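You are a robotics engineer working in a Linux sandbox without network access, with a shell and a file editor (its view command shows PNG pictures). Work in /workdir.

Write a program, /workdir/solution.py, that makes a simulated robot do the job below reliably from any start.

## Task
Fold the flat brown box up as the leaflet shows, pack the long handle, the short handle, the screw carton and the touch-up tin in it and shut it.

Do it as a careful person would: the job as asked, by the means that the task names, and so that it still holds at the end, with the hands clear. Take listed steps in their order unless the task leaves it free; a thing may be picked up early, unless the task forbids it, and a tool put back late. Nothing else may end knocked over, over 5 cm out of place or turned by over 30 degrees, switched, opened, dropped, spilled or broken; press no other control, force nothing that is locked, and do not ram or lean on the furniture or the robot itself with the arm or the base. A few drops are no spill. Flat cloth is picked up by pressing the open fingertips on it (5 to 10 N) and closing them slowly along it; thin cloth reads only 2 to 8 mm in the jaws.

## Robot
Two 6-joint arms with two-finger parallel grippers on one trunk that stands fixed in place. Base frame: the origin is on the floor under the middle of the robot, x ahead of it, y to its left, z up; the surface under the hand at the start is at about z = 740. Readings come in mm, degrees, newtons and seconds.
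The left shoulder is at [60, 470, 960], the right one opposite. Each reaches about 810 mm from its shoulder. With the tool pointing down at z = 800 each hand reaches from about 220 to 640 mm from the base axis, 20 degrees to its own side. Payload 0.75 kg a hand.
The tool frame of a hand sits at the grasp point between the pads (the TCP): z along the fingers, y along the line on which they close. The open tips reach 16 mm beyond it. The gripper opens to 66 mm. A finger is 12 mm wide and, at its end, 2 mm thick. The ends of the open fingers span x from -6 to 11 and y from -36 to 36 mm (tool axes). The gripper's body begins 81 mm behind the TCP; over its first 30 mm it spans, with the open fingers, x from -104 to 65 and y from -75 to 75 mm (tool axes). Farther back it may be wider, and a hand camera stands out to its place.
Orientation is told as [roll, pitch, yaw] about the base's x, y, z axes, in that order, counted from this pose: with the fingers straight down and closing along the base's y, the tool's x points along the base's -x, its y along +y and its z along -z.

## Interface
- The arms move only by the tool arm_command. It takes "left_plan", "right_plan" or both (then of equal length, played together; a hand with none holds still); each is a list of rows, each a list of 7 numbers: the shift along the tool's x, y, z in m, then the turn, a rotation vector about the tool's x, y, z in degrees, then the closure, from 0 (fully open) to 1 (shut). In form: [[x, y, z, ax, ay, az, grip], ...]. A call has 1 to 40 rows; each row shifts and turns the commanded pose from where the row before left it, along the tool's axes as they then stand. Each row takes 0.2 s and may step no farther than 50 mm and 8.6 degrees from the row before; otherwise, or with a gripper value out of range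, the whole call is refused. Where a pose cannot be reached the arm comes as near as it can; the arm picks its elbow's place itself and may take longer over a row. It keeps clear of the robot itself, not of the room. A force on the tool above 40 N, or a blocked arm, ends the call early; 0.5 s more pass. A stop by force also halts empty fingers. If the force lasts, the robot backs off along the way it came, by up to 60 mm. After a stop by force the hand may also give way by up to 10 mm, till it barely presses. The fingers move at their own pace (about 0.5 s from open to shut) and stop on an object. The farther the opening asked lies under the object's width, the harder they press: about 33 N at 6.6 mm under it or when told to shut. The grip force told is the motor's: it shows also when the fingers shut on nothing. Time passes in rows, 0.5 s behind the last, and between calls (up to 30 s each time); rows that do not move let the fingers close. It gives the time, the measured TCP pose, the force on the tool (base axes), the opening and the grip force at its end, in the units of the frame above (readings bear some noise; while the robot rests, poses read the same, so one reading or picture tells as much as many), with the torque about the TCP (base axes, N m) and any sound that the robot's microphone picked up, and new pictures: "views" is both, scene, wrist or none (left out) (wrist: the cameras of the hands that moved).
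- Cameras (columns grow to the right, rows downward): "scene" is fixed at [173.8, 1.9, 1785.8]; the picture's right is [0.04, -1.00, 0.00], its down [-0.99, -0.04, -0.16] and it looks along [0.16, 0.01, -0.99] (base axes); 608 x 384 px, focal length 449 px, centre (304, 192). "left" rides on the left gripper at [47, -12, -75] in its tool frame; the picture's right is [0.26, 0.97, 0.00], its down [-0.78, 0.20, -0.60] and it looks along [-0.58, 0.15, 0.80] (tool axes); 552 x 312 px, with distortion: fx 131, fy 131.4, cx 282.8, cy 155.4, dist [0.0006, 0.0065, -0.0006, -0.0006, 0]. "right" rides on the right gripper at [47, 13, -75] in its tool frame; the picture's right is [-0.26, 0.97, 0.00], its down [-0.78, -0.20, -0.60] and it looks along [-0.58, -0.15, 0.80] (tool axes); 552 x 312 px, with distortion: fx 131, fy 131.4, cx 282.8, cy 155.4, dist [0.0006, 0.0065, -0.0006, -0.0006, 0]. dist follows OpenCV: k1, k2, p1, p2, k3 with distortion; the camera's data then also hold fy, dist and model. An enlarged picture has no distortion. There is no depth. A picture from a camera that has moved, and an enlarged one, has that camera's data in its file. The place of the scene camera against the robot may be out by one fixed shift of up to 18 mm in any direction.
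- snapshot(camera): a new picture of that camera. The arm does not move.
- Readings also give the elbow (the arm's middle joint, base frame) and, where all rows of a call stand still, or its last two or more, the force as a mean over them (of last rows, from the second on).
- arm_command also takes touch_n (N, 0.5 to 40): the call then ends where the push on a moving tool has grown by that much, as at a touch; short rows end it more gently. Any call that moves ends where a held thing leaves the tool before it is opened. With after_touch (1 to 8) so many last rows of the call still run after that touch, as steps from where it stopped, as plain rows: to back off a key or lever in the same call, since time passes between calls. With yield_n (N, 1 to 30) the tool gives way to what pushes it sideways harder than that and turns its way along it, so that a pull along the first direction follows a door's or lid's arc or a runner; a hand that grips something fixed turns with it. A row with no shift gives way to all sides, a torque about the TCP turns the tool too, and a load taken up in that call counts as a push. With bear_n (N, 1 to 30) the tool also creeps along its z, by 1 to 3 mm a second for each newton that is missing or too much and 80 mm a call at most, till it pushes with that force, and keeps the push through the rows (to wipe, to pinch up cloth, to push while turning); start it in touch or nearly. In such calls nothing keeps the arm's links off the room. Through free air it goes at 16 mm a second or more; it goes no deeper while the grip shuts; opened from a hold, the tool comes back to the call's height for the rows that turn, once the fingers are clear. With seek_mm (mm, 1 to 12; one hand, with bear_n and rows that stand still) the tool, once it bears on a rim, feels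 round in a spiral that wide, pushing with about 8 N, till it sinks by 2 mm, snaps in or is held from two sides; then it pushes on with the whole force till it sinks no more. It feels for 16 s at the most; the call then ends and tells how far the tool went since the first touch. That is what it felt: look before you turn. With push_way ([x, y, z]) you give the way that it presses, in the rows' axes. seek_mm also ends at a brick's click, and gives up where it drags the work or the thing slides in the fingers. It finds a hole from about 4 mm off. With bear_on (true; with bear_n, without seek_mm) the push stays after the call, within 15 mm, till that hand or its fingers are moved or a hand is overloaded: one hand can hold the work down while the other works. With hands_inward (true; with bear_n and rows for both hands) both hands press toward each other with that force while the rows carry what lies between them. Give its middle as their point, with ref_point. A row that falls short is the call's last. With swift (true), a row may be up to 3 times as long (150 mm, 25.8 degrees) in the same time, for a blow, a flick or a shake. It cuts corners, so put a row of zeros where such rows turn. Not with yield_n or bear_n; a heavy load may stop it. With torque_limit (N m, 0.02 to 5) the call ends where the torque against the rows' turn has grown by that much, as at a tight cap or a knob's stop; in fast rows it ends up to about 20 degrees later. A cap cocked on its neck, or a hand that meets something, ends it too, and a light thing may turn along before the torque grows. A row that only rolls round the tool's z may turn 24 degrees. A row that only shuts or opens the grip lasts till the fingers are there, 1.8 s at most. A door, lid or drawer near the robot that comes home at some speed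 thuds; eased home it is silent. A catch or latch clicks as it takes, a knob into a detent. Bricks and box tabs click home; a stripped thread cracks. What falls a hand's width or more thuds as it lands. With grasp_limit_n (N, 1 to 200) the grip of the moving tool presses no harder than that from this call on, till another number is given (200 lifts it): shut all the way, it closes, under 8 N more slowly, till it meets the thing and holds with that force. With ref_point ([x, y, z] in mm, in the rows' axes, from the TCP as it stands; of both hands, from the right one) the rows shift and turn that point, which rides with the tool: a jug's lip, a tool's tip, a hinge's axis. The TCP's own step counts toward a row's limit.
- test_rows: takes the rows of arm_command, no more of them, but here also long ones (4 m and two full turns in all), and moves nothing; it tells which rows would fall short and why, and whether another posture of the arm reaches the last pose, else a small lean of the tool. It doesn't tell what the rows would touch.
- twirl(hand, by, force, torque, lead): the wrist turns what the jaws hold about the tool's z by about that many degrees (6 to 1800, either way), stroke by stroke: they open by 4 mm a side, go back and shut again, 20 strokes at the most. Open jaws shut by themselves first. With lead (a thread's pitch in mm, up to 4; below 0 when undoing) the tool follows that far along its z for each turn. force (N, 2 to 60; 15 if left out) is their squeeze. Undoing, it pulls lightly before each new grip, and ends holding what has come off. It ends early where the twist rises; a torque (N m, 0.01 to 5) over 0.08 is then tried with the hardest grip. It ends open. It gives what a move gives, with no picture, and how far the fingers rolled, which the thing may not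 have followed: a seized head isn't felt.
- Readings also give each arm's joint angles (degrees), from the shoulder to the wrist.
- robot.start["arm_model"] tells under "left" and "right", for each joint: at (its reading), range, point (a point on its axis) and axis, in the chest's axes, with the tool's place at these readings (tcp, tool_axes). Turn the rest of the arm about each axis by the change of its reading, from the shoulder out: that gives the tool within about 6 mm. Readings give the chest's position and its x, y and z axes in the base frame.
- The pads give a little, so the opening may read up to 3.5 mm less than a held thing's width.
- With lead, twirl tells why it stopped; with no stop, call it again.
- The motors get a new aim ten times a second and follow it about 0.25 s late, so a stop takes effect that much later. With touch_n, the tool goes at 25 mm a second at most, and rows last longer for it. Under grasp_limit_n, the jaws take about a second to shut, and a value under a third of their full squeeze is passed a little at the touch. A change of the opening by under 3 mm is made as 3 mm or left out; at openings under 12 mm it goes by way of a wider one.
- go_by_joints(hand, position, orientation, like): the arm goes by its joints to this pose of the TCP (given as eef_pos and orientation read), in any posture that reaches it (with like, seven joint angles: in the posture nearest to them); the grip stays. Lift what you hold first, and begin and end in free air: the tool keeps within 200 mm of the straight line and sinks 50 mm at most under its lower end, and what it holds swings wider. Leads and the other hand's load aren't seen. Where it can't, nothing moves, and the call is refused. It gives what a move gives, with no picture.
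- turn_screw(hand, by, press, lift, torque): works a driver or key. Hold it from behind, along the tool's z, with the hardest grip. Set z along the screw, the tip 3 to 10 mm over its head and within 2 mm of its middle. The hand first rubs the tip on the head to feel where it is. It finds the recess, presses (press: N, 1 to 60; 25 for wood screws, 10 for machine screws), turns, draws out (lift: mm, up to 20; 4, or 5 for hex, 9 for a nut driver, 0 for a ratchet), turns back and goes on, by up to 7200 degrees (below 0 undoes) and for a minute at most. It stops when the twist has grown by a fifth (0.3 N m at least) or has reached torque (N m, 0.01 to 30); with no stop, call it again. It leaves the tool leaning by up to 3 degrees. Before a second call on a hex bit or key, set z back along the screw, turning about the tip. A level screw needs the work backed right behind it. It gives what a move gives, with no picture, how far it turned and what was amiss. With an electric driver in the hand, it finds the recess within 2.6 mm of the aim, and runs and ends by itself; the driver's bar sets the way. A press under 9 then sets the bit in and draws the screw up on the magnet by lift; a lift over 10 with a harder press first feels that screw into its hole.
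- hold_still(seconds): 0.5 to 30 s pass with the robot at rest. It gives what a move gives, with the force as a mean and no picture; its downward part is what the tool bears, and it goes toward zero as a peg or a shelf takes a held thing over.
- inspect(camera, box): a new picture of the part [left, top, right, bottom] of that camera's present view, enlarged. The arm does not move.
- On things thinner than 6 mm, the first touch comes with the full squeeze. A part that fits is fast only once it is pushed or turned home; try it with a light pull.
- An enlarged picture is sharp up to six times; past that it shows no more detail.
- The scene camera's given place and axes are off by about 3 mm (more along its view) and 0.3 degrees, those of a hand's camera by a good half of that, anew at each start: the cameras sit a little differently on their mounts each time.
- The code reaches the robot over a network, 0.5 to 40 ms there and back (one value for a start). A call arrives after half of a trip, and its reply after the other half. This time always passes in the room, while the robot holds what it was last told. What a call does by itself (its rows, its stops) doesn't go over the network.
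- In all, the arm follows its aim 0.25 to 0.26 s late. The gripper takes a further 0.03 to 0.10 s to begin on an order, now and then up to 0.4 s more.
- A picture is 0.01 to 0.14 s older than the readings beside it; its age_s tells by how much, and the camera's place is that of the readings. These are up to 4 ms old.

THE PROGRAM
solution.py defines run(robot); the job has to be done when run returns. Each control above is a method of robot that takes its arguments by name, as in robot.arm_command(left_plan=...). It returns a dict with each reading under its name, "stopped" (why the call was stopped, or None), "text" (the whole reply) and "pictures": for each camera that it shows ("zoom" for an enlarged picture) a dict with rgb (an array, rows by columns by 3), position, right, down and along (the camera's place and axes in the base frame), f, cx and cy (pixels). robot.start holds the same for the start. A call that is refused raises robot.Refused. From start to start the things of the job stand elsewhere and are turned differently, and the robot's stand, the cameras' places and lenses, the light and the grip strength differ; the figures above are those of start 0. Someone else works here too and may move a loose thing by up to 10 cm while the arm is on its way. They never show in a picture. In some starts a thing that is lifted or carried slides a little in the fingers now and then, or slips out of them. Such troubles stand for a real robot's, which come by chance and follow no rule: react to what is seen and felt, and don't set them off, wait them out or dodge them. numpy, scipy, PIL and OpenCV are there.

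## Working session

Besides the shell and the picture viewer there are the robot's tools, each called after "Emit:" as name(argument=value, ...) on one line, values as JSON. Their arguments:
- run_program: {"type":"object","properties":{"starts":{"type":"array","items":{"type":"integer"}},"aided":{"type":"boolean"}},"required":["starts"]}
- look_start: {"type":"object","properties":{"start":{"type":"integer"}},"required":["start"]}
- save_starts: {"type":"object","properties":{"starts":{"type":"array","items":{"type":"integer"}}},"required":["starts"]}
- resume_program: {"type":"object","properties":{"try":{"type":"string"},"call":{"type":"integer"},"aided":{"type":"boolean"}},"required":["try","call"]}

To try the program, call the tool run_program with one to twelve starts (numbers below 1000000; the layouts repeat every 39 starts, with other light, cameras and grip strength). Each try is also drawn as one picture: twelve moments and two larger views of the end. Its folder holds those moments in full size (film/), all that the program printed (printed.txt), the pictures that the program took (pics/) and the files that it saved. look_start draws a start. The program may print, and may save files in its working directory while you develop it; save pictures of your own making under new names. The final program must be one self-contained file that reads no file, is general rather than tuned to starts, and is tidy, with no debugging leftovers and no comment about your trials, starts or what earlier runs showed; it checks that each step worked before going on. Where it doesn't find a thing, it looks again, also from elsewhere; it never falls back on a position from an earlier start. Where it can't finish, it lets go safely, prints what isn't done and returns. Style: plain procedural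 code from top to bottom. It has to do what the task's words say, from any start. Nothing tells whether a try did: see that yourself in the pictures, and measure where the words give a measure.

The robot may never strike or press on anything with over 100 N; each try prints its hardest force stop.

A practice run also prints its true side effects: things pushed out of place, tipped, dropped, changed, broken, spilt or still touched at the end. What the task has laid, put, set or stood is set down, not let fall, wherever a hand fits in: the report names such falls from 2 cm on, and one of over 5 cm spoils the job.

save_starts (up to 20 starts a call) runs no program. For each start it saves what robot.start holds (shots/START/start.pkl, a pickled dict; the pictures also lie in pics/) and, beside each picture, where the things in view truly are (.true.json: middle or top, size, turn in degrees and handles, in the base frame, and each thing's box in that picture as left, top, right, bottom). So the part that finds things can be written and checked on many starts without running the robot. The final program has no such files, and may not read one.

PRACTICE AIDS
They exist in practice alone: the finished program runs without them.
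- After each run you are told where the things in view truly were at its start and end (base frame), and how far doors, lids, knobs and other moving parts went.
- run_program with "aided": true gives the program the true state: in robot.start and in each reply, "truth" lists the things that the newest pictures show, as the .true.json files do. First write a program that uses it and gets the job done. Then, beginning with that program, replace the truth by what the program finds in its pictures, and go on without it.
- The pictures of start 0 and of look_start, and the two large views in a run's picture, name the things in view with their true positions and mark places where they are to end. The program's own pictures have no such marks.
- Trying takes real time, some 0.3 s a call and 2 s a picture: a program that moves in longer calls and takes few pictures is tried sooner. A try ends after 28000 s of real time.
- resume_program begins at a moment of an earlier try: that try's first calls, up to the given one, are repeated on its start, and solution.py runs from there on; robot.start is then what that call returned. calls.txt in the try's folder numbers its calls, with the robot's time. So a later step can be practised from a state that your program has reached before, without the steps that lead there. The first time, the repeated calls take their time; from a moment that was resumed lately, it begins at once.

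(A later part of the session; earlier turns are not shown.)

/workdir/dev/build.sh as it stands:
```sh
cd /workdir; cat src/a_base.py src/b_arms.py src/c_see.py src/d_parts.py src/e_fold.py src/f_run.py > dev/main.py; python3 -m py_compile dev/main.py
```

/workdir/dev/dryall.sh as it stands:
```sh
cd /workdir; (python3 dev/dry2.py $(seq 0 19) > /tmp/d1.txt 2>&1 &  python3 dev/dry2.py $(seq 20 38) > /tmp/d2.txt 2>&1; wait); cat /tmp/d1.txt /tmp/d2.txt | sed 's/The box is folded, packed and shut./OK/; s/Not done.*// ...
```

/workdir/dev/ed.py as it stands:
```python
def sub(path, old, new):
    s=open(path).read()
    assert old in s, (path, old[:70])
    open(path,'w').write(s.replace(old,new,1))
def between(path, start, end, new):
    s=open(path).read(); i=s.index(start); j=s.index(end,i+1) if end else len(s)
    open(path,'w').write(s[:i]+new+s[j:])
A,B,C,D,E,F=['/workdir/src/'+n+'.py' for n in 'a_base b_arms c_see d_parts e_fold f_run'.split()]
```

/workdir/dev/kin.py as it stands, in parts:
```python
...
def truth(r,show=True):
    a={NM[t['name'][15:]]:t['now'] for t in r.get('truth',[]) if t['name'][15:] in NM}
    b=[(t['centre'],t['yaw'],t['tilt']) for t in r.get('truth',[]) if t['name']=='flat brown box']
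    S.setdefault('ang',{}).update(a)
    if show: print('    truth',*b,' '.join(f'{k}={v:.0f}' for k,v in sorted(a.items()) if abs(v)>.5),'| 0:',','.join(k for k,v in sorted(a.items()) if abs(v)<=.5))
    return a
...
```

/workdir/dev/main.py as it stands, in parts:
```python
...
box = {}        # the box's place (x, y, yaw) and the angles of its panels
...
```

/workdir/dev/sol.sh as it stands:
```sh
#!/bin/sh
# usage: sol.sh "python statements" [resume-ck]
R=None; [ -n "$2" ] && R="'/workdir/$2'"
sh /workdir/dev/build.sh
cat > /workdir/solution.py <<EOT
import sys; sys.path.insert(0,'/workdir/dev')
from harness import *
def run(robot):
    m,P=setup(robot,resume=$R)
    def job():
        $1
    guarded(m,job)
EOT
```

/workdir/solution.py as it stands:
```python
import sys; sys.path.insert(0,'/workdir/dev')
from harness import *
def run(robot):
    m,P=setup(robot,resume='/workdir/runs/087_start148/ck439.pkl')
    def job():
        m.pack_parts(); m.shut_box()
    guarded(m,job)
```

View /workdir/runs/088_start148/film.png

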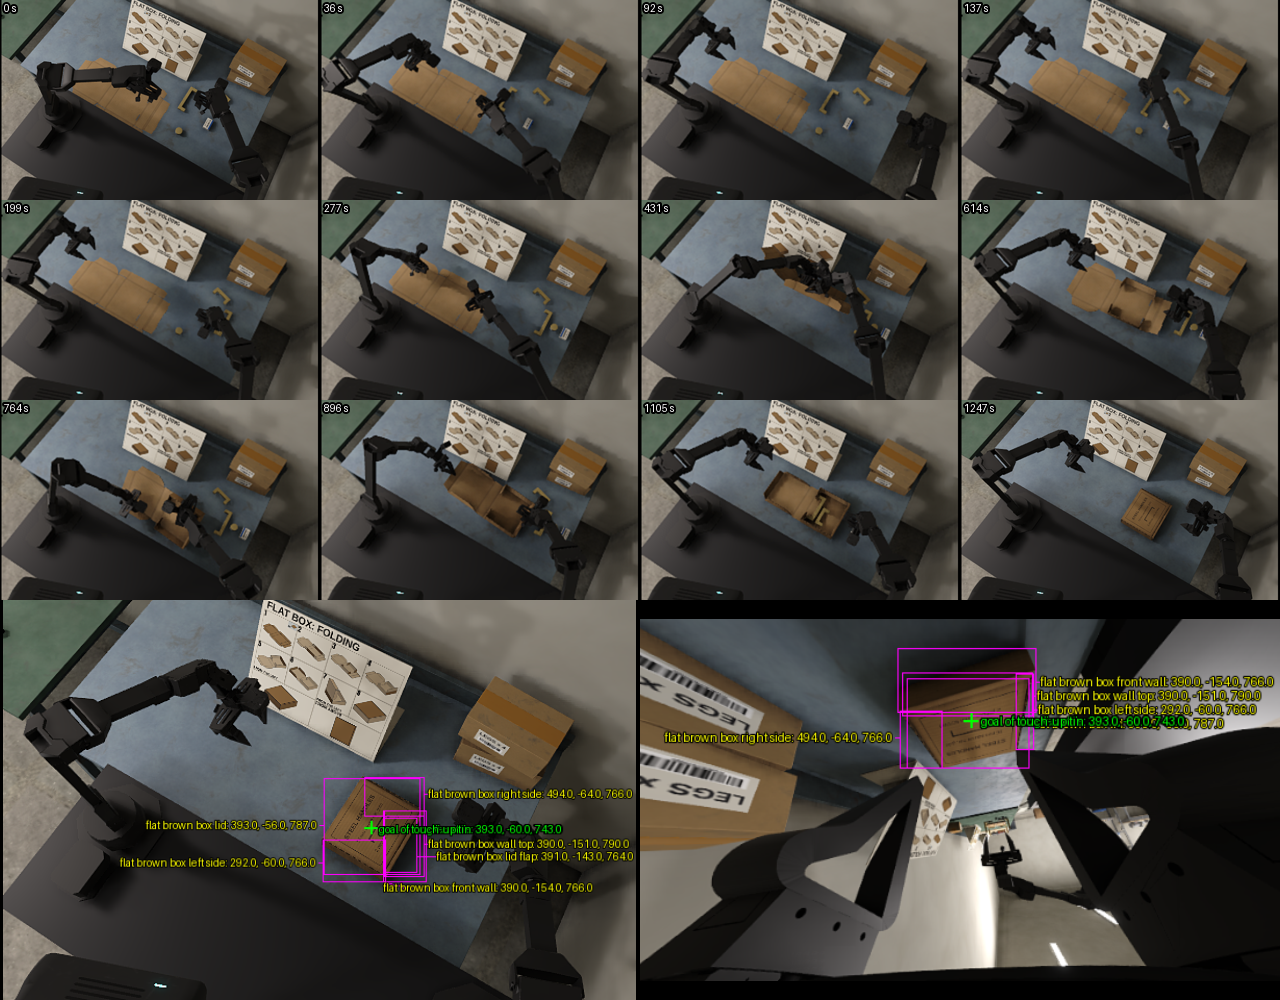

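```bash
cd /workdir && sed -n '/^# 474/,/^# 497/p' runs/088_start148/out.txt | cut -c1-200; grep -n "^48[2-6]" runs/088_start148/calls.txt | cut -c1-300;  sed -n '/^# 506/,/^# 540/p' runs/088_start148/out.txt | cut -c1-200
```

```text
# 474 look_at_part 2s short[374 -293]err[-7 2 0]
475 pick_up  l[-1 333 236]e[3 -1 -1]F[-3 1 0]g66 R[-5 -244 17]e[-1 -1 -1]F[0 1 4]g37 
476 pick_up  l[-1 333 236]e[3 -1 -1]F[-3 1 0]g66 R[-6 -244 17]e[-2 -1 -2]F[6 3 0]g16/24 
477 pick_up  l[-1 333 236]e[3 -1 -2]F[-2 1 1]g66 R[-5 -244 56]e[-1 -1 -5]F[-0 1 -9]g16/25 
478 lower_into_box  l[-1 333 236]e[3 -1 -2]F[-1 -1 1]g66 R[-22 -165 92]e[2 -2 -6]F[1 1 -9]g16/25 
479 lower_into_box  l[-1 333 236]e[3 -1 -2]F[-1 -0 1]g66 R[-23 14 66]e[1 -1 -5]F[1 1 0]g16/24 
# 481 glance_at_box 0s [0.0 0.0 0.0] err[-4.6 -0.3 0.8] sure 0.97
482 lower_into_box  l[-1 333 236]e[3 -1 -2]F[-2 0 0]g66 R[-23 14 19]e[1 -1 -3]F[-1 -0 5]g16/25 
# 484 glance_at_box 0s [-2.2 0.0 -0.6] err[-6.8 -0.3 0.2] sure 0.98
#! 485 release  l[-2 334 236]e[2 -0 -2]F[-5 1 -2]g66 R[-23 14 19]e[1 -1 -90]F[0 -0 2]g25  stopped in row 1 (right hand): the force on the tool passed its limit at 40 N (the readings are from after the
#! Moving the short handle: stopped in row 1 (right hand): the force on the tool passed its limit at 40 N (the readings are from after the stop); the commanded pose is now the measured one
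486 let_go  l[-2 334 236]e[0 -0 0]F[-3 1 -2]g66 R[-22 14 20]e[0 -0 0]F[-0 -2 -0]g25 
487 let_go  l[-1 333 236]e[0 -0 0]F[-3 -0 -2]g66 R[-22 14 20]e[0 0 0]F[-0 -1 -0]g25 
488 let_go  l[-1 333 236]e[0 -0 0]F[-3 0 -1]g66 R[-24 13 46]e[-1 -0 -3]F[1 1 -5]g25 
489 let_go  l[-1 333 236]e[1 -0 1]F[-3 1 -2]g66 R[-23 14 76]e[-1 1 -3]F[1 -0 -5]g25 
490 let_go  l[-1 333 236]e[1 -0 1]F[-2 -0 -1]g66 R[-25 13 114]e[-2 -1 -5]F[-1 -0 -6]g25 
491 stand_back  L[-1 331 238]e[-1 0 0]F[-7 2 -2]g66 R[-2 -174 234]e[-2 -1 -3]F[8 4 -1]g66 
492 swing  l[-0 331 237]e[-0 0 -1]F[0 0 3]g66 r[-2 -174 235]e[-2 -1 -3]F[8 4 -0]g66 
493 swing  l[-0 331 237]e[-0 0 -1]F[1 0 2]g66 r[-2 -174 235]e[-2 -1 -3]F[-4 -1 1]g66 
494 stand_back  L[-0 332 236]e[-0 1 -1]F[1 -0 -1]g66 R[-2 -173 236]e[-2 0 -2]F[-5 -1 -3]g66 
# 497 look_at_box 1s [390.0 -52.0 -0.1] err[-7.2 0.2 -0.0] T88/52 I91/98 nfe90/79 nbe96/89 fbe95/101 sure 0.95
482:482 1061.5 s arm_command
483:483 1061.5 s inspect
484:484 1061.7 s inspect
485:485 1063.5 s arm_command
486:486 1064.9 s arm_command
# 506 look_at_part 2s screw[448 -365]err[-6 2 -0]
507 pick_up  l[-1 331 238]e[0 1 -0]F[2 -1 0]g66 R[61 -316 18]e[-0 -3 -0]F[2 0 4]g55 
508 pick_up  l[-1 331 238]e[0 1 0]F[1 -1 0]g66 R[59 -317 17]e[-2 -4 -2]F[1 0 1]g33/8 
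509 pick_up  l[-1 331 238]e[0 1 0]F[2 1 -1]g66 R[62 -315 60]e[1 -3 -1]F[-0 1 -6]g33/8 
510 lower_into_box  l[-1 332 238]e[0 1 0]F[2 -0 -1]g66 R[-23 -175 97]e[0 0 -1]F[1 -0 -6]g33/8 
511 lower_into_box  l[-1 332 238]e[0 1 0]F[0 -0 -0]g66 R[-23 -48 70]e[0 -1 -1]F[1 2 4]g33/8 
# 513 glance_at_box 0s [-2.2 -0.2 -0.6] err[-6.9 0.0 0.0] sure 0.96
514 lower_into_box  l[-1 332 239]e[-0 1 1]F[-1 -0 -1]g66 R[-24 -46 23]e[-1 1 1]F[-1 0 6]g33/8 
# 516 glance_at_box 1s [-1.8 -0.8 -0.3] err[-6.4 -0.5 0.3] sure 0.98
517 release  l[-1 332 239]e[-0 1 1]F[-1 0 -1]g66 R[-25 -46 109]e[-2 1 -0]F[-0 1 -5]g43 
518 stand_back  L[-1 332 239]e[0 1 1]F[4 -1 2]g66 R[1 -172 236]e[0 1 -2]F[8 4 0]g66 
# 521 look_at_box 1s [386.5 -56.5 -0.9] err[-10.1 0.0 -0.7] T88/51 I91/98 nfe90/79 nbe96/89 fbe95/101 sure 0.98
524 pick_up  l[-2 337 238]e[-0 1 0]F[3 -0 2]g66 R[68 -246 97]e[-2 -2 1]F[-6 -3 3]g66 
# 525 look_at_part 0s touch[449 -304]err[-7 2 0]
526 pick_up  l[-2 337 238]e[-1 1 -0]F[2 -1 1]g66 R[67 -249 18]e[-2 -3 -0]F[-0 0 4]g58 
527 pick_up  l[-2 337 238]e[-1 1 -0]F[1 0 0]g66 R[66 -249 18]e[-3 -3 -1]F[-3 -1 1]g33/16 
528 pick_up  l[-2 337 238]e[-1 1 -0]F[2 -0 1]g66 R[68 -248 58]e[-1 -2 -3]F[-0 0 -6]g33/16 
529 lower_into_box  l[-2 337 238]e[-1 1 -0]F[1 -0 1]g66 R[58 -175 94]e[-1 0 -4]F[0 -1 -5]g33/16 
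530 lower_into_box  l[-2 337 238]e[-1 1 -0]F[1 -0 1]g66 R[59 -21 69]e[-0 -1 -2]F[-2 -1 3]g33/16 
# 532 glance_at_box 0s [0.0 -0.2 0.0] err[-7.3 -0.1 -0.1] sure 0.99
533 lower_into_box  l[-2 337 238]e[-1 1 -0]F[-1 -0 0]g66 R[59 -21 21]e[-0 -1 -1]F[-1 -1 3]g33/16 
# 535 glance_at_box 0s [0.0 -0.2 0.0] err[-7.3 -0.1 -0.1] sure 0.99
536 release  l[-2 337 238]e[-1 1 -0]F[2 0 0]g66 R[59 -19 106]e[0 1 -3]F[0 0 -5]g45 
537 stand_back  L[-5 332 236]e[-0 1 -2]F[7 -2 -2]g66 R[5 -174 234]e[2 -1 -4]F[8 3 0]g65 
# 540 look_at_box 1s [386.8 -56.8 -0.9] err[-9.9 -0.2 -0.7] T88/48 I91/98 nfe90/79 nbe96/86 sure 0.97
```

```bash
cd /workdir; cat dev/dry2.py; sh dev/sol.sh "m.latch_front()" runs/087_start142/ck198.pkl
```

```text
"kinematic dry run of main.py with perception replaced by bookkeeping"
import sys,pickle,json,types; sys.path.insert(0,'/workdir/dev')
from harness import *
def dry(i,verbose=False):
    import cv2; cv2.setNumThreads(1)
    m=load_main(); st=pickle.load(open(f'/workdir/shots/{i}/start.pkl','rb')); T={}
    for c in('scene','left','right'):
        for t in json.load(open(f'/workdir/shots/{i}/pics/000_{c}.true.json'))['things']: T[t['name']]=t
    n=[0]; held=[0]
    def reply(**kw):
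        r=dict(st,text='',stopped=None,heard='click'); n[0]+=1
        for h in m.SIDE:
            if 'joints' in m.arms.get(h,{}):
                p,R=m.forward(h,m.arms[h]['joints']); r[h+'_eef_pos']=list(p)
                from scipy.spatial.transform import Rotation as Rot
                r[h+'_orientation']=list(Rot.from_matrix(R@m.DOWN).as_euler('xyz',degrees=True)); r[h+'_finger_gap']=max(m.arms[h]['gap'],held[0])
        for k in('left_plan','right_plan'):
            for row in kw.get(k,[]): assert np.linalg.norm(row[:3])<.05 and np.linalg.norm(row[3:6])<8.6,row
        return r
    rob=types.SimpleNamespace(start=st,arm_command=reply,go_by_joints=reply,test_rows=lambda **k:{'text':''},Refused=KeyError)
    b=T['flat brown box']; truth={k:np.array([*T[k]['centre'][:2],T[k]['yaw']]) for k in m.PARTS if k in T}
    def find_blank(): m.box['place']=np.array([*b['centre'][:2],b['yaw']])
    def calibrate(higher=0):
        if 'found' not in m.state: m.state['found']=find_blank()
        m.go(**{hand: [m.viewpoint(hand,330,s*380,230,0)] for hand, s in m.SIDE.items()})
        x, y = np.clip(m.box['place'][0], 340, 420), m.box['place'][1]
        m.photograph_blank('left', (x, max(y, 10)), higher); m.photograph_blank('right', (x - 20, np.clip(y - 70, -60, 30)), higher); return True
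    def survey():
        for x, y, lean in ((400, -430, 5), (420, -270, 15)):
            m.go(right=[m.waypoint([x, y, 250], m.rot(x=lean) @ m.rot(z=90) @ m.DOWN, gap=66, place=(0, 0, 0))] * 2, turn=8)
        for k in m.PARTS: m.parts[k]=None if k in m.packed else truth[k].copy()
        m.state['edge']=E={9:283,14:287,21:276,23:296,20:261,25:253}.get(i,200); m.state['bare']=(m.GRID[...,0]>max(E,250))&(m.GRID[...,1]>-400); m.state['leaflet']=np.array([max(530,b['centre'][0]+170,E+400*(E>200)),100,(i%3-1)*8])
    mp=m.move_part
    def move_part(name,grasp,width,goal,into):
        held[0]=width; R=grasp[2]; print(f"  {name[:5]}{f(m.parts[name])}->{f(goal)} lean{np.degrees(np.arccos(-R[2,2])):.0f} o{grasp[3]} w{width}",end='') if verbose or not into else None
        mp(name,grasp,width,goal,into); truth[name]=np.array(goal); held[0]=0
    m.find_blank,m.calibrate,m.survey,m.move_part=find_blank,calibrate,survey,move_part
    m.look_at_box=lambda *a:m.stand_back(); m.look_at_part=lambda n:None; m.locate_mount=lambda h:None
    print(i,end=' '); m.print=lambda *a:print('|',*a,traceback.format_exc().split('File')[-4:-2] if verbose else '',end=' '); m.run(rob); print(n[0])
for i in sys.argv[1:]:
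    if i!='v': dry(int(i),'v' in sys.argv)
```

Emit:
resume_program(try="087_start142", call=198, aided=true)

```text
start 142: the program ran to its end; ended at 537 s after 34 calls; force stops 0; side effects: none; picture: runs/089_start142/film.png
truly, at the start (base frame, mm): flat brown box middle [417.0, 227.0, 741.0], turned -16.0 degrees; long handle middle [321.0, -147.0, 748.0], turned 75.0 degrees; flat brown box inside top [417.0, 229.0, 743.0], turned -16.0 degrees; short handle middle [445.0, -88.0, 748.0], turned -141.0 degrees; screw carton middle [577.0, -134.0, 750.0], turned -175.0 degrees; touch-up tin middle [428.0, -287.0, 751.0], turned 18.0 degrees; flat brown box front wall middle [385.0, 115.0, 741.0], turned to -0.0 degrees (shut 90.0, open 0.0); flat brown box wall top middle [378.0, 89.0, 741.0], turned to -0.0 degrees (shut 90.0, open 0.0); flat brown box left front ear middle [264.0, 148.0, 741.0], turned to -0.0 degrees (shut 90.0, open 0.0); flat brown box inner wall middle [371.0, 63.0, 741.0], turned to 0.0 degrees (shut 90.0, open 0.0); flat brown box left side middle [296.0, 261.0, 741.0], turned to 0.0 degrees (shut 90.0, open 0.0); flat brown box right front ear middle [506.0, 80.0, 741.0], turned to -0.0 degrees (shut 90.0, open 0.0); flat brown box right side middle [537.0, 193.0, 741.0], turned to 0.0 degrees (shut 90.0, open 0.0); flat brown box back wall middle [448.0, 338.0, 741.0], turned to -0.0 degrees (shut 90.0, open 0.0); flat brown box left back ear middle [327.0, 372.0, 741.0], turned to 0.0 degrees (shut 90.0, open 0.0); flat brown box right back ear middle [568.0, 304.0, 741.0], turned to 0.0 degrees (shut 90.0, open 0.0)
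truly, at the end (base frame, mm): flat brown box middle [401.0, 34.0, 741.0], turned 1.0 degrees; long handle middle [408.0, -222.0, 748.0], turned -179.0 degrees; flat brown box inside top [401.0, 36.0, 743.0], turned 1.0 degrees; short handle middle [279.0, -256.0, 748.0], turned -89.0 degrees; screw carton middle [352.0, -293.0, 750.0], turned 180.0 degrees; touch-up tin middle [428.0, -287.0, 751.0], turned 18.0 degrees; flat brown box wall top middle [402.0, -55.0, 789.0], turned to 90.7 degrees (shut 90.0, open 0.0); flat brown box front wall middle [402.0, -58.0, 766.0], turned to 89.4 degrees (shut 90.0, open 0.0); flat brown box inner wall middle [402.0, -51.0, 766.0], turned to 88.4 degrees (shut 90.0, open 0.0); flat brown box lid middle [398.0, 260.0, 746.0], turned to -2.1 degrees (shut 90.0, open 0.0); flat brown box left front ear middle [330.0, -55.0, 766.0], turned to 89.6 degrees (shut 90.0, open 0.0); flat brown box right front ear middle [474.0, -54.0, 765.0], turned to 89.6 degrees (shut 90.0, open 0.0); flat brown box lid flap middle [397.0, 366.0, 748.0], turned to 0.0 degrees (shut 90.0, open 0.0); flat brown box left lid wing middle [282.0, 262.0, 746.0], turned to 1.2 degrees (shut 90.0, open 0.0); flat brown box right lid wing middle [514.0, 265.0, 746.0], turned to 1.4 degrees (shut 90.0, open 0.0); flat brown box back wall middle [399.0, 150.0, 743.0], turned to 3.2 degrees (shut 90.0, open 0.0)
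truly, parts that move: flat brown box front wall turns from 90 (shut) to 0 (open) degrees: -0 at the start, -0 to 90.6 on the way, 89.4 at the end; flat brown box wall top turns from 90 (shut) to 0 (open) degrees: -0 at the start, -0 to 97.5 on the way, 90.7 at the end; flat brown box left front ear turns from 90 (shut) to 0 (open) degrees: -0 at the start, -27.1 to 155.8 on the way, 89.6 at the end; flat brown box inner wall turns from 90 (shut) to 0 (open) degrees: 0 at the start, 0 to 109.9 on the way, 88.4 at the end; flat brown box left side turns from 90 (shut) to 0 (open) degrees: 0 at the start, 0 to 148.1 on the way, 89.4 at the end; flat brown box right front ear turns from 90 (shut) to 0 (open) degrees: -0 at the start, -20.5 to 148.3 on the way, 89.6 at the end; flat brown box right side turns from 90 (shut) to 0 (open) degrees: 0 at the start, 0 to 145.6 on the way, 91.5 at the end; flat brown box back wall turns from 90 (shut) to 0 (open) degrees: -0 at the start, -0 to 20.8 on the way, 3.2 at the end
```

```bash
cd /workdir && cat > /tmp/p2.py <<'EOT'
from ed import *
P='/workdir/dev/dry2.py'
between(P,"    mp=m.move_part","    m.look_at_box=","""    pu,rl=m.pick_up,m.release
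    def pick_up(name,grasp,width): held[0]=width; return pu(name,grasp,width)
    def release(name,grasp,width,goal,h):
        rl(name,grasp,width,goal,h); truth[name]=np.array(goal); held[0]=0
    m.find_blank,m.calibrate,m.survey,m.pick_up,m.release=find_blank,calibrate,survey,pick_up,release; m.glance_at_box=lambda:m.box['place']
""")
EOT
PYTHONPATH=dev python3 /tmp/p2.py; sh dev/dryall.sh; sh dev/sol.sh "m.run(P)"
```

```text
39
```

Emit:
run_program(starts=[124,129,132,134,136,141,144,145,150,151,152,153], aided=true)

```text
start 124: the program ran to its end; ended at 1037 s after 453 calls; force stops 0; side effects: none; picture: runs/090_start124/film.png
truly, at the start (base frame, mm): flat brown box middle [451.0, 159.0, 741.0], turned 31.0 degrees; long handle middle [353.0, -78.0, 748.0], turned 16.0 degrees; flat brown box inside top [450.0, 160.0, 743.0], turned 31.0 degrees; short handle middle [385.0, -224.0, 748.0], turned -72.0 degrees; screw carton middle [520.0, -193.0, 750.0], turned -7.0 degrees; touch-up tin middle [473.0, -95.0, 751.0], turned -73.0 degrees; flat brown box left side middle [343.0, 94.0, 741.0], turned to 0.0 degrees (shut 90.0, open 0.0); flat brown box left back ear middle [284.0, 192.0, 741.0], turned to 0.0 degrees (shut 90.0, open 0.0); flat brown box left front ear middle [404.0, -7.0, 741.0], turned to -0.0 degrees (shut 90.0, open 0.0); flat brown box back wall middle [391.0, 258.0, 741.0], turned to -0.0 degrees (shut 90.0, open 0.0); flat brown box front wall middle [511.0, 60.0, 741.0], turned to -0.0 degrees (shut 90.0, open 0.0); flat brown box wall top middle [525.0, 36.0, 741.0], turned to -0.0 degrees (shut 90.0, open 0.0); flat brown box inner wall middle [539.0, 13.0, 741.0], turned to 0.0 degrees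 (shut 90.0, open 0.0); flat brown box left lid wing middle [233.0, 295.0, 741.0], turned to 0.0 degrees (shut 90.0, open 0.0); flat brown box right side middle [558.0, 224.0, 741.0], turned to 0.0 degrees (shut 90.0, open 0.0); flat brown box lid middle [334.0, 352.0, 741.0], turned to 0.0 degrees (shut 90.0, open 0.0)
truly, at the end (base frame, mm): flat brown box middle [395.0, -60.0, 741.0], turned -4.0 degrees; flat brown box inside top [395.0, -59.0, 743.0], turned -4.0 degrees; flat brown box wall top middle [388.0, -149.0, 790.0], turned to 87.4 degrees (shut 90.0, open 0.0); flat brown box front wall middle [388.0, -152.0, 766.0], turned to 89.4 degrees (shut 90.0, open 0.0); flat brown box lid flap middle [389.0, -141.0, 770.0], turned to 87.8 degrees (shut 90.0, open 0.0); flat brown box inner wall middle [389.0, -145.0, 766.0], turned to 91.7 degrees (shut 90.0, open 0.0); flat brown box right front ear middle [461.0, -154.0, 766.0], turned to 89.6 degrees (shut 90.0, open 0.0); flat brown box lid middle [395.0, -54.0, 790.0], turned to 91.9 degrees (shut 90.0, open 0.0); flat brown box right lid wing middle [489.0, -64.0, 771.0], turned to 97.9 degrees (shut 90.0, open 0.0); flat brown box right side middle [496.0, -68.0, 766.0], turned to 89.6 degrees (shut 90.0, open 0.0); flat brown box left lid wing middle [299.0, -50.0, 771.0], turned to 92.9 degrees (shut 90.0, open 0.0); flat brown box left side middle [294.0, -53.0, 766.0], turned to 91.5 degrees (shut 90.0, open 0.0); flat brown box back wall middle [402.0, 32.0, 766.0], turned to 87.9 degrees (shut 90.0, open 0.0); flat brown box left back ear middle [327.0, 30.0, 765.0], turned to 95.9 degrees (shut 90.0, open 0.0); flat brown box right back ear middle [476.0, 20.0, 766.0], turned to 94.1 degrees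 (shut 90.0, open 0.0); leaflet middle [766.0, 284.0, 873.0], turned -83.0 degrees
truly, parts that move: flat brown box left side turns from 90 (shut) to 0 (open) degrees: 0 at the start, 0 to 149.3 on the way, 91.5 at the end; flat brown box left back ear turns from 90 (shut) to 0 (open) degrees: 0 at the start, -30.2 to 172 on the way, 95.9 at the end; flat brown box left front ear turns from 90 (shut) to 0 (open) degrees: -0 at the start, -29.8 to 156.9 on the way, 89.6 at the end; flat brown box back wall turns from 90 (shut) to 0 (open) degrees: -0 at the start, -2.2 to 90.7 on the way, 87.9 at the end; flat brown box front wall turns from 90 (shut) to 0 (open) degrees: -0 at the start, -0 to 90.6 on the way, 89.4 at the end; flat brown box wall top turns from 90 (shut) to 0 (open) degrees: -0 at the start, -0 to 97.1 on the way, 87.4 at the end; flat brown box inner wall turns from 90 (shut) to 0 (open) degrees: 0 at the start, 0 to 109.8 on the way, 91.7 at the end; flat brown box left lid wing turns from 90 (shut) to 0 (open) degrees: 0 at the start, 0 to 172 on the way, 92.9 at the end

start 129: the program ran to its end; ended at 1009 s after 432 calls; force stops 0; side effects: none; picture: runs/090_start129/film.png
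truly, at the start (base frame, mm): flat brown box middle [357.0, 78.0, 741.0], turned 32.0 degrees; long handle middle [277.0, -213.0, 748.0], turned -4.0 degrees; flat brown box inside top [356.0, 80.0, 743.0], turned 32.0 degrees; short handle middle [391.0, -339.0, 748.0], turned -123.0 degrees; screw carton middle [396.0, -239.0, 750.0], turned -4.0 degrees; touch-up tin middle [445.0, -438.0, 751.0], turned 127.0 degrees; flat brown box front wall middle [418.0, -20.0, 741.0], turned to -0.0 degrees (shut 90.0, open 0.0); flat brown box left side middle [250.0, 11.0, 741.0], turned to 0.0 degrees (shut 90.0, open 0.0); flat brown box wall top middle [433.0, -43.0, 741.0], turned to -0.0 degrees (shut 90.0, open 0.0); flat brown box back wall middle [295.0, 176.0, 741.0], turned to -0.0 degrees (shut 90.0, open 0.0); flat brown box left front ear middle [313.0, -88.0, 741.0], turned to -0.0 degrees (shut 90.0, open 0.0); flat brown box inner wall middle [447.0, -66.0, 741.0], turned to -0.0 degrees (shut 90.0, open 0.0); flat brown box right side middle [463.0, 145.0, 741.0], turned to 0.0 degrees (shut 90.0, open 0.0); flat brown box left back ear middle [189.0, 109.0, 741.0], turned to 0.0 degrees (shut 90.0, open 0.0); flat brown box right front ear middle [526.0, 45.0, 741.0], turned to -0.0 degrees (shut 90.0, open 0.0); flat brown box right back ear middle [402.0, 242.0, 741.0], turned to 0.0 degrees (shut 90.0, open 0.0)
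truly, at the end (base frame, mm): flat brown box middle [394.0, -61.0, 741.0], turned -3.0 degrees; flat brown box inside top [394.0, -60.0, 743.0], turned -3.0 degrees; flat brown box wall top middle [390.0, -150.0, 790.0], turned to 87.6 degrees (shut 90.0, open 0.0); flat brown box lid flap middle [390.0, -141.0, 771.0], turned to 87.6 degrees (shut 90.0, open 0.0); flat brown box front wall middle [390.0, -153.0, 766.0], turned to 89.4 degrees (shut 90.0, open 0.0); flat brown box inner wall middle [390.0, -146.0, 766.0], turned to 91.6 degrees (shut 90.0, open 0.0); flat brown box lid middle [394.0, -54.0, 790.0], turned to 92.0 degrees (shut 90.0, open 0.0); flat brown box right lid wing middle [488.0, -62.0, 772.0], turned to 98.0 degrees (shut 90.0, open 0.0); flat brown box right side middle [495.0, -66.0, 766.0], turned to 89.5 degrees (shut 90.0, open 0.0); flat brown box left lid wing middle [298.0, -53.0, 771.0], turned to 93.8 degrees (shut 90.0, open 0.0); flat brown box left side middle [293.0, -57.0, 766.0], turned to 91.6 degrees (shut 90.0, open 0.0); flat brown box back wall middle [398.0, 31.0, 766.0], turned to 87.6 degrees (shut 90.0, open 0.0); flat brown box left back ear middle [324.0, 29.0, 765.0], turned to 92.8 degrees (shut 90.0, open 0.0); flat brown box right back ear middle [472.0, 23.0, 766.0], turned to 91.1 degrees (shut 90.0, open 0.0); leaflet middle [705.0, -37.0, 873.0], turned -106.0 degrees; packed carton middle [765.0, -402.0, 890.0], turned -95.0 degrees
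truly, parts that move: flat brown box front wall turns from 90 (shut) to 0 (open) degrees: -0 at the start, -0 to 90.6 on the way, 89.4 at the end; flat brown box left side turns from 90 (shut) to 0 (open) degrees: 0 at the start, 0 to 149.2 on the way, 91.6 at the end; flat brown box wall top turns from 90 (shut) to 0 (open) degrees: -0 at the start, -0 to 97.9 on the way, 87.6 at the end; flat brown box back wall turns from 90 (shut) to 0 (open) degrees: -0 at the start, -4.1 to 90.7 on the way, 87.6 at the end; flat brown box left front ear turns from 90 (shut) to 0 (open) degrees: -0 at the start, -29.4 to 157.2 on the way, 89.6 at the end; flat brown box inner wall turns from 90 (shut) to 0 (open) degrees: -0 at the start, -0 to 108.2 on the way, 91.6 at the end; flat brown box right side turns from 90 (shut) to 0 (open) degrees: 0 at the start, 0 to 145 on the way, 89.5 at the end; flat brown box left back ear turns from 90 (shut) to 0 (open) degrees: 0 at the start, -29.7 to 172 on the way, 92.8 at the end

start 132: the program ran to its end; ended at 1005 s after 434 calls; force stops 0; side effects: none; picture: runs/090_start132/film.png
truly, at the start (base frame, mm): flat brown box middle [307.0, 169.0, 741.0], turned 1.0 degrees; long handle middle [398.0, -191.0, 748.0], turned -33.0 degrees; flat brown box inside top [307.0, 171.0, 743.0], turned 1.0 degrees; short handle middle [254.0, -271.0, 748.0], turned -153.0 degrees; screw carton middle [509.0, -342.0, 750.0], turned 12.0 degrees; touch-up tin middle [358.0, -287.0, 751.0], turned 38.0 degrees; flat brown box front wall middle [309.0, 53.0, 741.0], turned to -0.0 degrees (shut 90.0, open 0.0); flat brown box wall top middle [310.0, 26.0, 741.0], turned to -0.0 degrees (shut 90.0, open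 0.0); flat brown box inner wall middle [310.0, -1.0, 741.0], turned to 0.0 degrees (shut 90.0, open 0.0); flat brown box right front ear middle [435.0, 54.0, 741.0], turned to -0.0 degrees (shut 90.0, open 0.0); flat brown box right side middle [433.0, 171.0, 741.0], turned to 0.0 degrees (shut 90.0, open 0.0); flat brown box left front ear middle [184.0, 49.0, 741.0], turned to -0.0 degrees (shut 90.0, open 0.0); flat brown box left side middle [181.0, 167.0, 741.0], turned to 0.0 degrees (shut 90.0, open 0.0); packed carton middle [715.0, -352.0, 890.0], turned -95.0 degrees; flat brown box back wall middle [305.0, 285.0, 741.0], turned to -0.0 degrees (shut 90.0, open 0.0); flat brown box right back ear middle [430.0, 287.0, 741.0], turned to 0.0 degrees (shut 90.0, open 0.0)
truly, at the end (base frame, mm): flat brown box middle [397.0, -59.0, 741.0], turned -4.0 degrees; long handle middle [394.0, -4.0, 751.0], turned 176.0 degrees; flat brown box inside top [397.0, -57.0, 743.0], turned -4.0 degrees; flat brown box wall top middle [391.0, -147.0, 790.0], turned to 88.3 degrees (shut 90.0, open 0.0); flat brown box front wall middle [391.0, -151.0, 766.0], turned to 89.4 degrees (shut 90.0, open 0.0); flat brown box lid flap middle [392.0, -139.0, 769.0], turned to 87.5 degrees (shut 90.0, open 0.0); flat brown box inner wall middle [392.0, -143.0, 766.0], turned to 90.9 degrees (shut 90.0, open 0.0); flat brown box lid middle [397.0, -52.0, 789.0], turned to 92.3 degrees (shut 90.0, open 0.0); flat brown box right lid wing middle [491.0, -61.0, 770.0], turned to 98.1 degrees (shut 90.0, open 0.0); flat brown box right side middle [498.0, -65.0, 766.0], turned to 89.6 degrees (shut 90.0, open 0.0); flat brown box left lid wing middle [301.0, -50.0, 770.0], turned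 to 92.9 degrees (shut 90.0, open 0.0); flat brown box left side middle [296.0, -53.0, 766.0], turned to 91.5 degrees (shut 90.0, open 0.0); flat brown box back wall middle [403.0, 33.0, 766.0], turned to 88.1 degrees (shut 90.0, open 0.0); flat brown box left back ear middle [328.0, 31.0, 765.0], turned to 96.7 degrees (shut 90.0, open 0.0); flat brown box right back ear middle [477.0, 22.0, 766.0], turned to 94.7 degrees (shut 90.0, open 0.0); leaflet middle [685.0, 126.0, 873.0], turned -94.0 degrees
truly, parts that move: flat brown box front wall turns from 90 (shut) to 0 (open) degrees: -0 at the start, -0 to 90.6 on the way, 89.4 at the end; flat brown box wall top turns from 90 (shut) to 0 (open) degrees: -0 at the start, -0 to 97.9 on the way, 88.3 at the end; flat brown box inner wall turns from 90 (shut) to 0 (open) degrees: 0 at the start, 0 to 100.1 on the way, 90.9 at the end; flat brown box right front ear turns from 90 (shut) to 0 (open) degrees: -0 at the start, -69.5 to 160.6 on the way, 89.6 at the end; flat brown box right side turns from 90 (shut) to 0 (open) degrees: 0 at the start, 0 to 158.7 on the way, 89.6 at the end; flat brown box left front ear turns from 90 (shut) to 0 (open) degrees: -0 at the start, -25.1 to 155.1 on the way, 89.6 at the end; flat brown box left side turns from 90 (shut) to 0 (open) degrees: 0 at the start, 0 to 147.4 on the way, 91.5 at the end; flat brown box back wall turns from 90 (shut) to 0 (open) degrees: -0 at the start, -6.8 to 90.7 on the way, 88.1 at the end

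start 134: the program ran to its end; ended at 1042 s after 457 calls; force stops 0; side effects: none; picture: runs/090_start134/film.png
truly, at the start (base frame, mm): flat brown box middle [486.0, 228.0, 741.0], turned 14.0 degrees; long handle middle [484.0, -58.0, 748.0], turned 147.0 degrees; flat brown box inside top [485.0, 230.0, 743.0], turned 14.0 degrees; short handle middle [324.0, -216.0, 748.0], turned -40.0 degrees; screw carton middle [550.0, -249.0, 750.0], turned -170.0 degrees; touch-up tin middle [423.0, -240.0, 751.0], turned -53.0 degrees; flat brown box left side middle [363.0, 198.0, 741.0], turned to 0.0 degrees (shut 90.0, open 0.0); flat brown box left front ear middle [391.0, 84.0, 741.0], turned to -0.0 degrees (shut 90.0, open 0.0); flat brown box left back ear middle [337.0, 311.0, 741.0], turned to 0.0 degrees (shut 90.0, open 0.0); flat brown box front wall middle [513.0, 115.0, 741.0], turned to -0.0 degrees (shut 90.0, open 0.0); flat brown box wall top middle [519.0, 89.0, 741.0], turned to -0.0 degrees (shut 90.0, open 0.0); flat brown box inner wall middle [525.0, 63.0, 741.0], turned to 0.0 degrees (shut 90.0, open 0.0); flat brown box back wall middle [459.0, 340.0, 741.0], turned to -0.0 degrees (shut 90.0, open 0.0); flat brown box left lid wing middle [319.0, 424.0, 741.0], turned to 0.0 degrees (shut 90.0, open 0.0); flat brown box right side middle [608.0, 257.0, 741.0], turned to 0.0 degrees (shut 90.0, open 0.0); flat brown box right front ear middle [635.0, 143.0, 741.0], turned to -0.0 degrees (shut 90.0, open 0.0)
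truly, at the end (base frame, mm): flat brown box middle [382.0, -55.0, 741.0], turned -3.0 degrees; flat brown box inside top [382.0, -53.0, 743.0], turned -3.0 degrees; flat brown box wall top middle [377.0, -143.0, 790.0], turned to 87.4 degrees (shut 90.0, open 0.0); flat brown box front wall middle [377.0, -147.0, 766.0], turned to 89.4 degrees (shut 90.0, open 0.0); flat brown box lid flap middle [377.0, -135.0, 769.0], turned to 87.6 degrees (shut 90.0, open 0.0); flat brown box inner wall middle [377.0, -140.0, 766.0], turned to 91.8 degrees (shut 90.0, open 0.0); flat brown box right front ear middle [449.0, -147.0, 766.0], turned to 89.6 degrees (shut 90.0, open 0.0); flat brown box lid middle [382.0, -48.0, 789.0], turned to 92.1 degrees (shut 90.0, open 0.0); flat brown box right lid wing middle [476.0, -57.0, 771.0], turned to 98.0 degrees (shut 90.0, open 0.0); flat brown box right side middle [483.0, -60.0, 766.0], turned to 89.6 degrees (shut 90.0, open 0.0); flat brown box left lid wing middle [286.0, -46.0, 771.0], turned to 93.6 degrees (shut 90.0, open 0.0); flat brown box left side middle [281.0, -50.0, 766.0], turned to 91.6 degrees (shut 90.0, open 0.0); flat brown box back wall middle [387.0, 37.0, 766.0], turned to 88.0 degrees (shut 90.0, open 0.0); flat brown box left back ear middle [312.0, 34.0, 765.0], turned to 96.3 degrees (shut 90.0, open 0.0); flat brown box right back ear middle [461.0, 27.0, 766.0], turned to 94.5 degrees (shut 90.0, open 0.0); leaflet middle [772.0, 137.0, 873.0], turned -95.0 degrees
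truly, parts that move: flat brown box left side turns from 90 (shut) to 0 (open) degrees: 0 at the start, 0 to 147.8 on the way, 91.6 at the end; flat brown box left front ear turns from 90 (shut) to 0 (open) degrees: -0 at the start, -26.3 to 158.5 on the way, 89.6 at the end; flat brown box left back ear turns from 90 (shut) to 0 (open) degrees: 0 at the start, -26.6 to 172 on the way, 96.3 at the end; flat brown box front wall turns from 90 (shut) to 0 (open) degrees: -0 at the start, -0 to 90.6 on the way, 89.4 at the end; flat brown box wall top turns from 90 (shut) to 0 (open) degrees: -0 at the start, -0 to 97.9 on the way, 87.4 at the end; flat brown box inner wall turns from 90 (shut) to 0 (open) degrees: 0 at the start, 0 to 109.9 on the way, 91.8 at the end; flat brown box back wall turns from 90 (shut) to 0 (open) degrees: -0 at the start, -10.8 to 90.7 on the way, 88 at the end; flat brown box left lid wing turns from 90 (shut) to 0 (open) degrees: 0 at the start, 0 to 172 on the way, 93.6 at the end

start 136: the program ran to its end; ended at 1021 s after 446 calls; force stops 0; side effects: none; picture: runs/090_start136/film.png
truly, at the start (base frame, mm): flat brown box middle [360.0, 66.0, 741.0], turned -2.0 degrees; long handle middle [602.0, -190.0, 748.0], turned -168.0 degrees; flat brown box inside top [360.0, 68.0, 743.0], turned -2.0 degrees; short handle middle [395.0, -193.0, 748.0], turned -166.0 degrees; screw carton middle [295.0, -248.0, 750.0], turned -154.0 degrees; touch-up tin middle [477.0, -105.0, 751.0], turned 6.0 degrees; flat brown box inner wall middle [354.0, -104.0, 741.0], turned to 0.0 degrees (shut 90.0, open 0.0); flat brown box wall top middle [355.0, -77.0, 741.0], turned to -0.0 degrees (shut 90.0,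 open 0.0); flat brown box front wall middle [356.0, -49.0, 741.0], turned to -0.0 degrees (shut 90.0, open 0.0); flat brown box right front ear middle [481.0, -55.0, 741.0], turned to -0.0 degrees (shut 90.0, open 0.0); flat brown box left side middle [234.0, 71.0, 741.0], turned to 0.0 degrees (shut 90.0, open 0.0); flat brown box left front ear middle [230.0, -47.0, 741.0], turned to -0.0 degrees (shut 90.0, open 0.0); flat brown box left back ear middle [238.0, 186.0, 741.0], turned to 0.0 degrees (shut 90.0, open 0.0); flat brown box back wall middle [364.0, 182.0, 741.0], turned to -0.0 degrees (shut 90.0, open 0.0); flat brown box right side middle [485.0, 62.0, 741.0], turned to 0.0 degrees (shut 90.0, open 0.0); flat brown box right back ear middle [489.0, 177.0, 741.0], turned to 0.0 degrees (shut 90.0, open 0.0)
truly, at the end (base frame, mm): flat brown box middle [401.0, -66.0, 741.0], turned -1.0 degrees; flat brown box inside top [401.0, -65.0, 743.0], turned -1.0 degrees; short handle middle [375.0, -65.0, 751.0], turned -1.0 degrees; flat brown box wall top middle [400.0, -155.0, 790.0], turned to 82.6 degrees (shut 90.0, open 0.0); flat brown box lid flap middle [400.0, -147.0, 771.0], turned to 88.1 degrees (shut 90.0, open 0.0); flat brown box front wall middle [400.0, -158.0, 766.0], turned to 89.5 degrees (shut 90.0, open 0.0); flat brown box inner wall middle [400.0, -151.0, 767.0], turned to 96.5 degrees (shut 90.0, open 0.0); flat brown box right front ear middle [472.0, -156.0, 766.0], turned to 89.6 degrees (shut 90.0, open 0.0); flat brown box lid middle [401.0, -60.0, 790.0], turned to 91.6 degrees (shut 90.0, open 0.0); flat brown box right lid wing middle [496.0, -64.0, 772.0], turned to 97.6 degrees (shut 90.0, open 0.0); flat brown box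 left lid wing middle [305.0, -62.0, 772.0], turned to 92.7 degrees (shut 90.0, open 0.0); flat brown box right side middle [503.0, -68.0, 766.0], turned to 89.6 degrees (shut 90.0, open 0.0); flat brown box left side middle [300.0, -65.0, 766.0], turned to 91.6 degrees (shut 90.0, open 0.0); flat brown box back wall middle [402.0, 26.0, 766.0], turned to 87.9 degrees (shut 90.0, open 0.0); flat brown box left back ear middle [328.0, 20.0, 765.0], turned to 95.9 degrees (shut 90.0, open 0.0); flat brown box right back ear middle [477.0, 19.0, 766.0], turned to 94.3 degrees (shut 90.0, open 0.0)
truly, parts that move: flat brown box inner wall turns from 90 (shut) to 0 (open) degrees: 0 at the start, 0 to 110.8 on the way, 96.5 at the end; flat brown box wall top turns from 90 (shut) to 0 (open) degrees: -0 at the start, -0 to 86.7 on the way, 82.6 at the end; flat brown box front wall turns from 90 (shut) to 0 (open) degrees: -0 at the start, -0 to 90.6 on the way, 89.5 at the end; flat brown box right front ear turns from 90 (shut) to 0 (open) degrees: -0 at the start, -16.5 to 146.9 on the way, 89.6 at the end; flat brown box left side turns from 90 (shut) to 0 (open) degrees: 0 at the start, 0 to 148.8 on the way, 91.6 at the end; flat brown box left front ear turns from 90 (shut) to 0 (open) degrees: -0 at the start, -28.3 to 157.2 on the way, 89.6 at the end; flat brown box left back ear turns from 90 (shut) to 0 (open) degrees: 0 at the start, -28.6 to 172 on the way, 95.9 at the end; flat brown box back wall turns from 90 (shut) to 0 (open) degrees: -0 at the start, -1.5 to 90.7 on the way, 87.9 at the end

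start 141: the program ran to its end; ended at 1072 s after 468 calls; force stops 0; side effects: none; picture: runs/090_start141/film.png
truly, at the start (base frame, mm): flat brown box middle [407.0, 173.0, 741.0], turned 22.0 degrees; long handle middle [417.0, -127.0, 748.0], turned 146.0 degrees; flat brown box inside top [407.0, 175.0, 743.0], turned 22.0 degrees; short handle middle [409.0, -273.0, 748.0], turned 8.0 degrees; screw carton middle [264.0, -201.0, 750.0], turned 20.0 degrees; touch-up tin middle [541.0, -144.0, 751.0], turned 104.0 degrees; flat brown box left side middle [291.0, 126.0, 741.0], turned to 0.0 degrees (shut 90.0, open 0.0); flat brown box left front ear middle [335.0, 17.0, 741.0], turned to -0.0 degrees (shut 90.0, open 0.0); flat brown box front wall middle [451.0, 66.0, 741.0], turned to -0.0 degrees (shut 90.0, open 0.0); flat brown box wall top middle [461.0, 41.0, 741.0], turned to -0.0 degrees (shut 90.0, open 0.0); flat brown box left back ear middle [248.0, 233.0, 741.0], turned to 0.0 degrees (shut 90.0, open 0.0); flat brown box inner wall middle [471.0, 16.0, 741.0], turned to 0.0 degrees (shut 90.0, open 0.0); flat brown box back wall middle [364.0, 281.0, 741.0], turned to -0.0 degrees (shut 90.0, open 0.0); flat brown box right side middle [524.0, 221.0, 741.0], turned to 0.0 degrees (shut 90.0, open 0.0); flat brown box right front ear middle [568.0, 112.0, 741.0], turned to -0.0 degrees (shut 90.0, open 0.0); flat brown box right back ear middle [480.0, 327.0, 741.0], turned to 0.0 degrees (shut 90.0, open 0.0)
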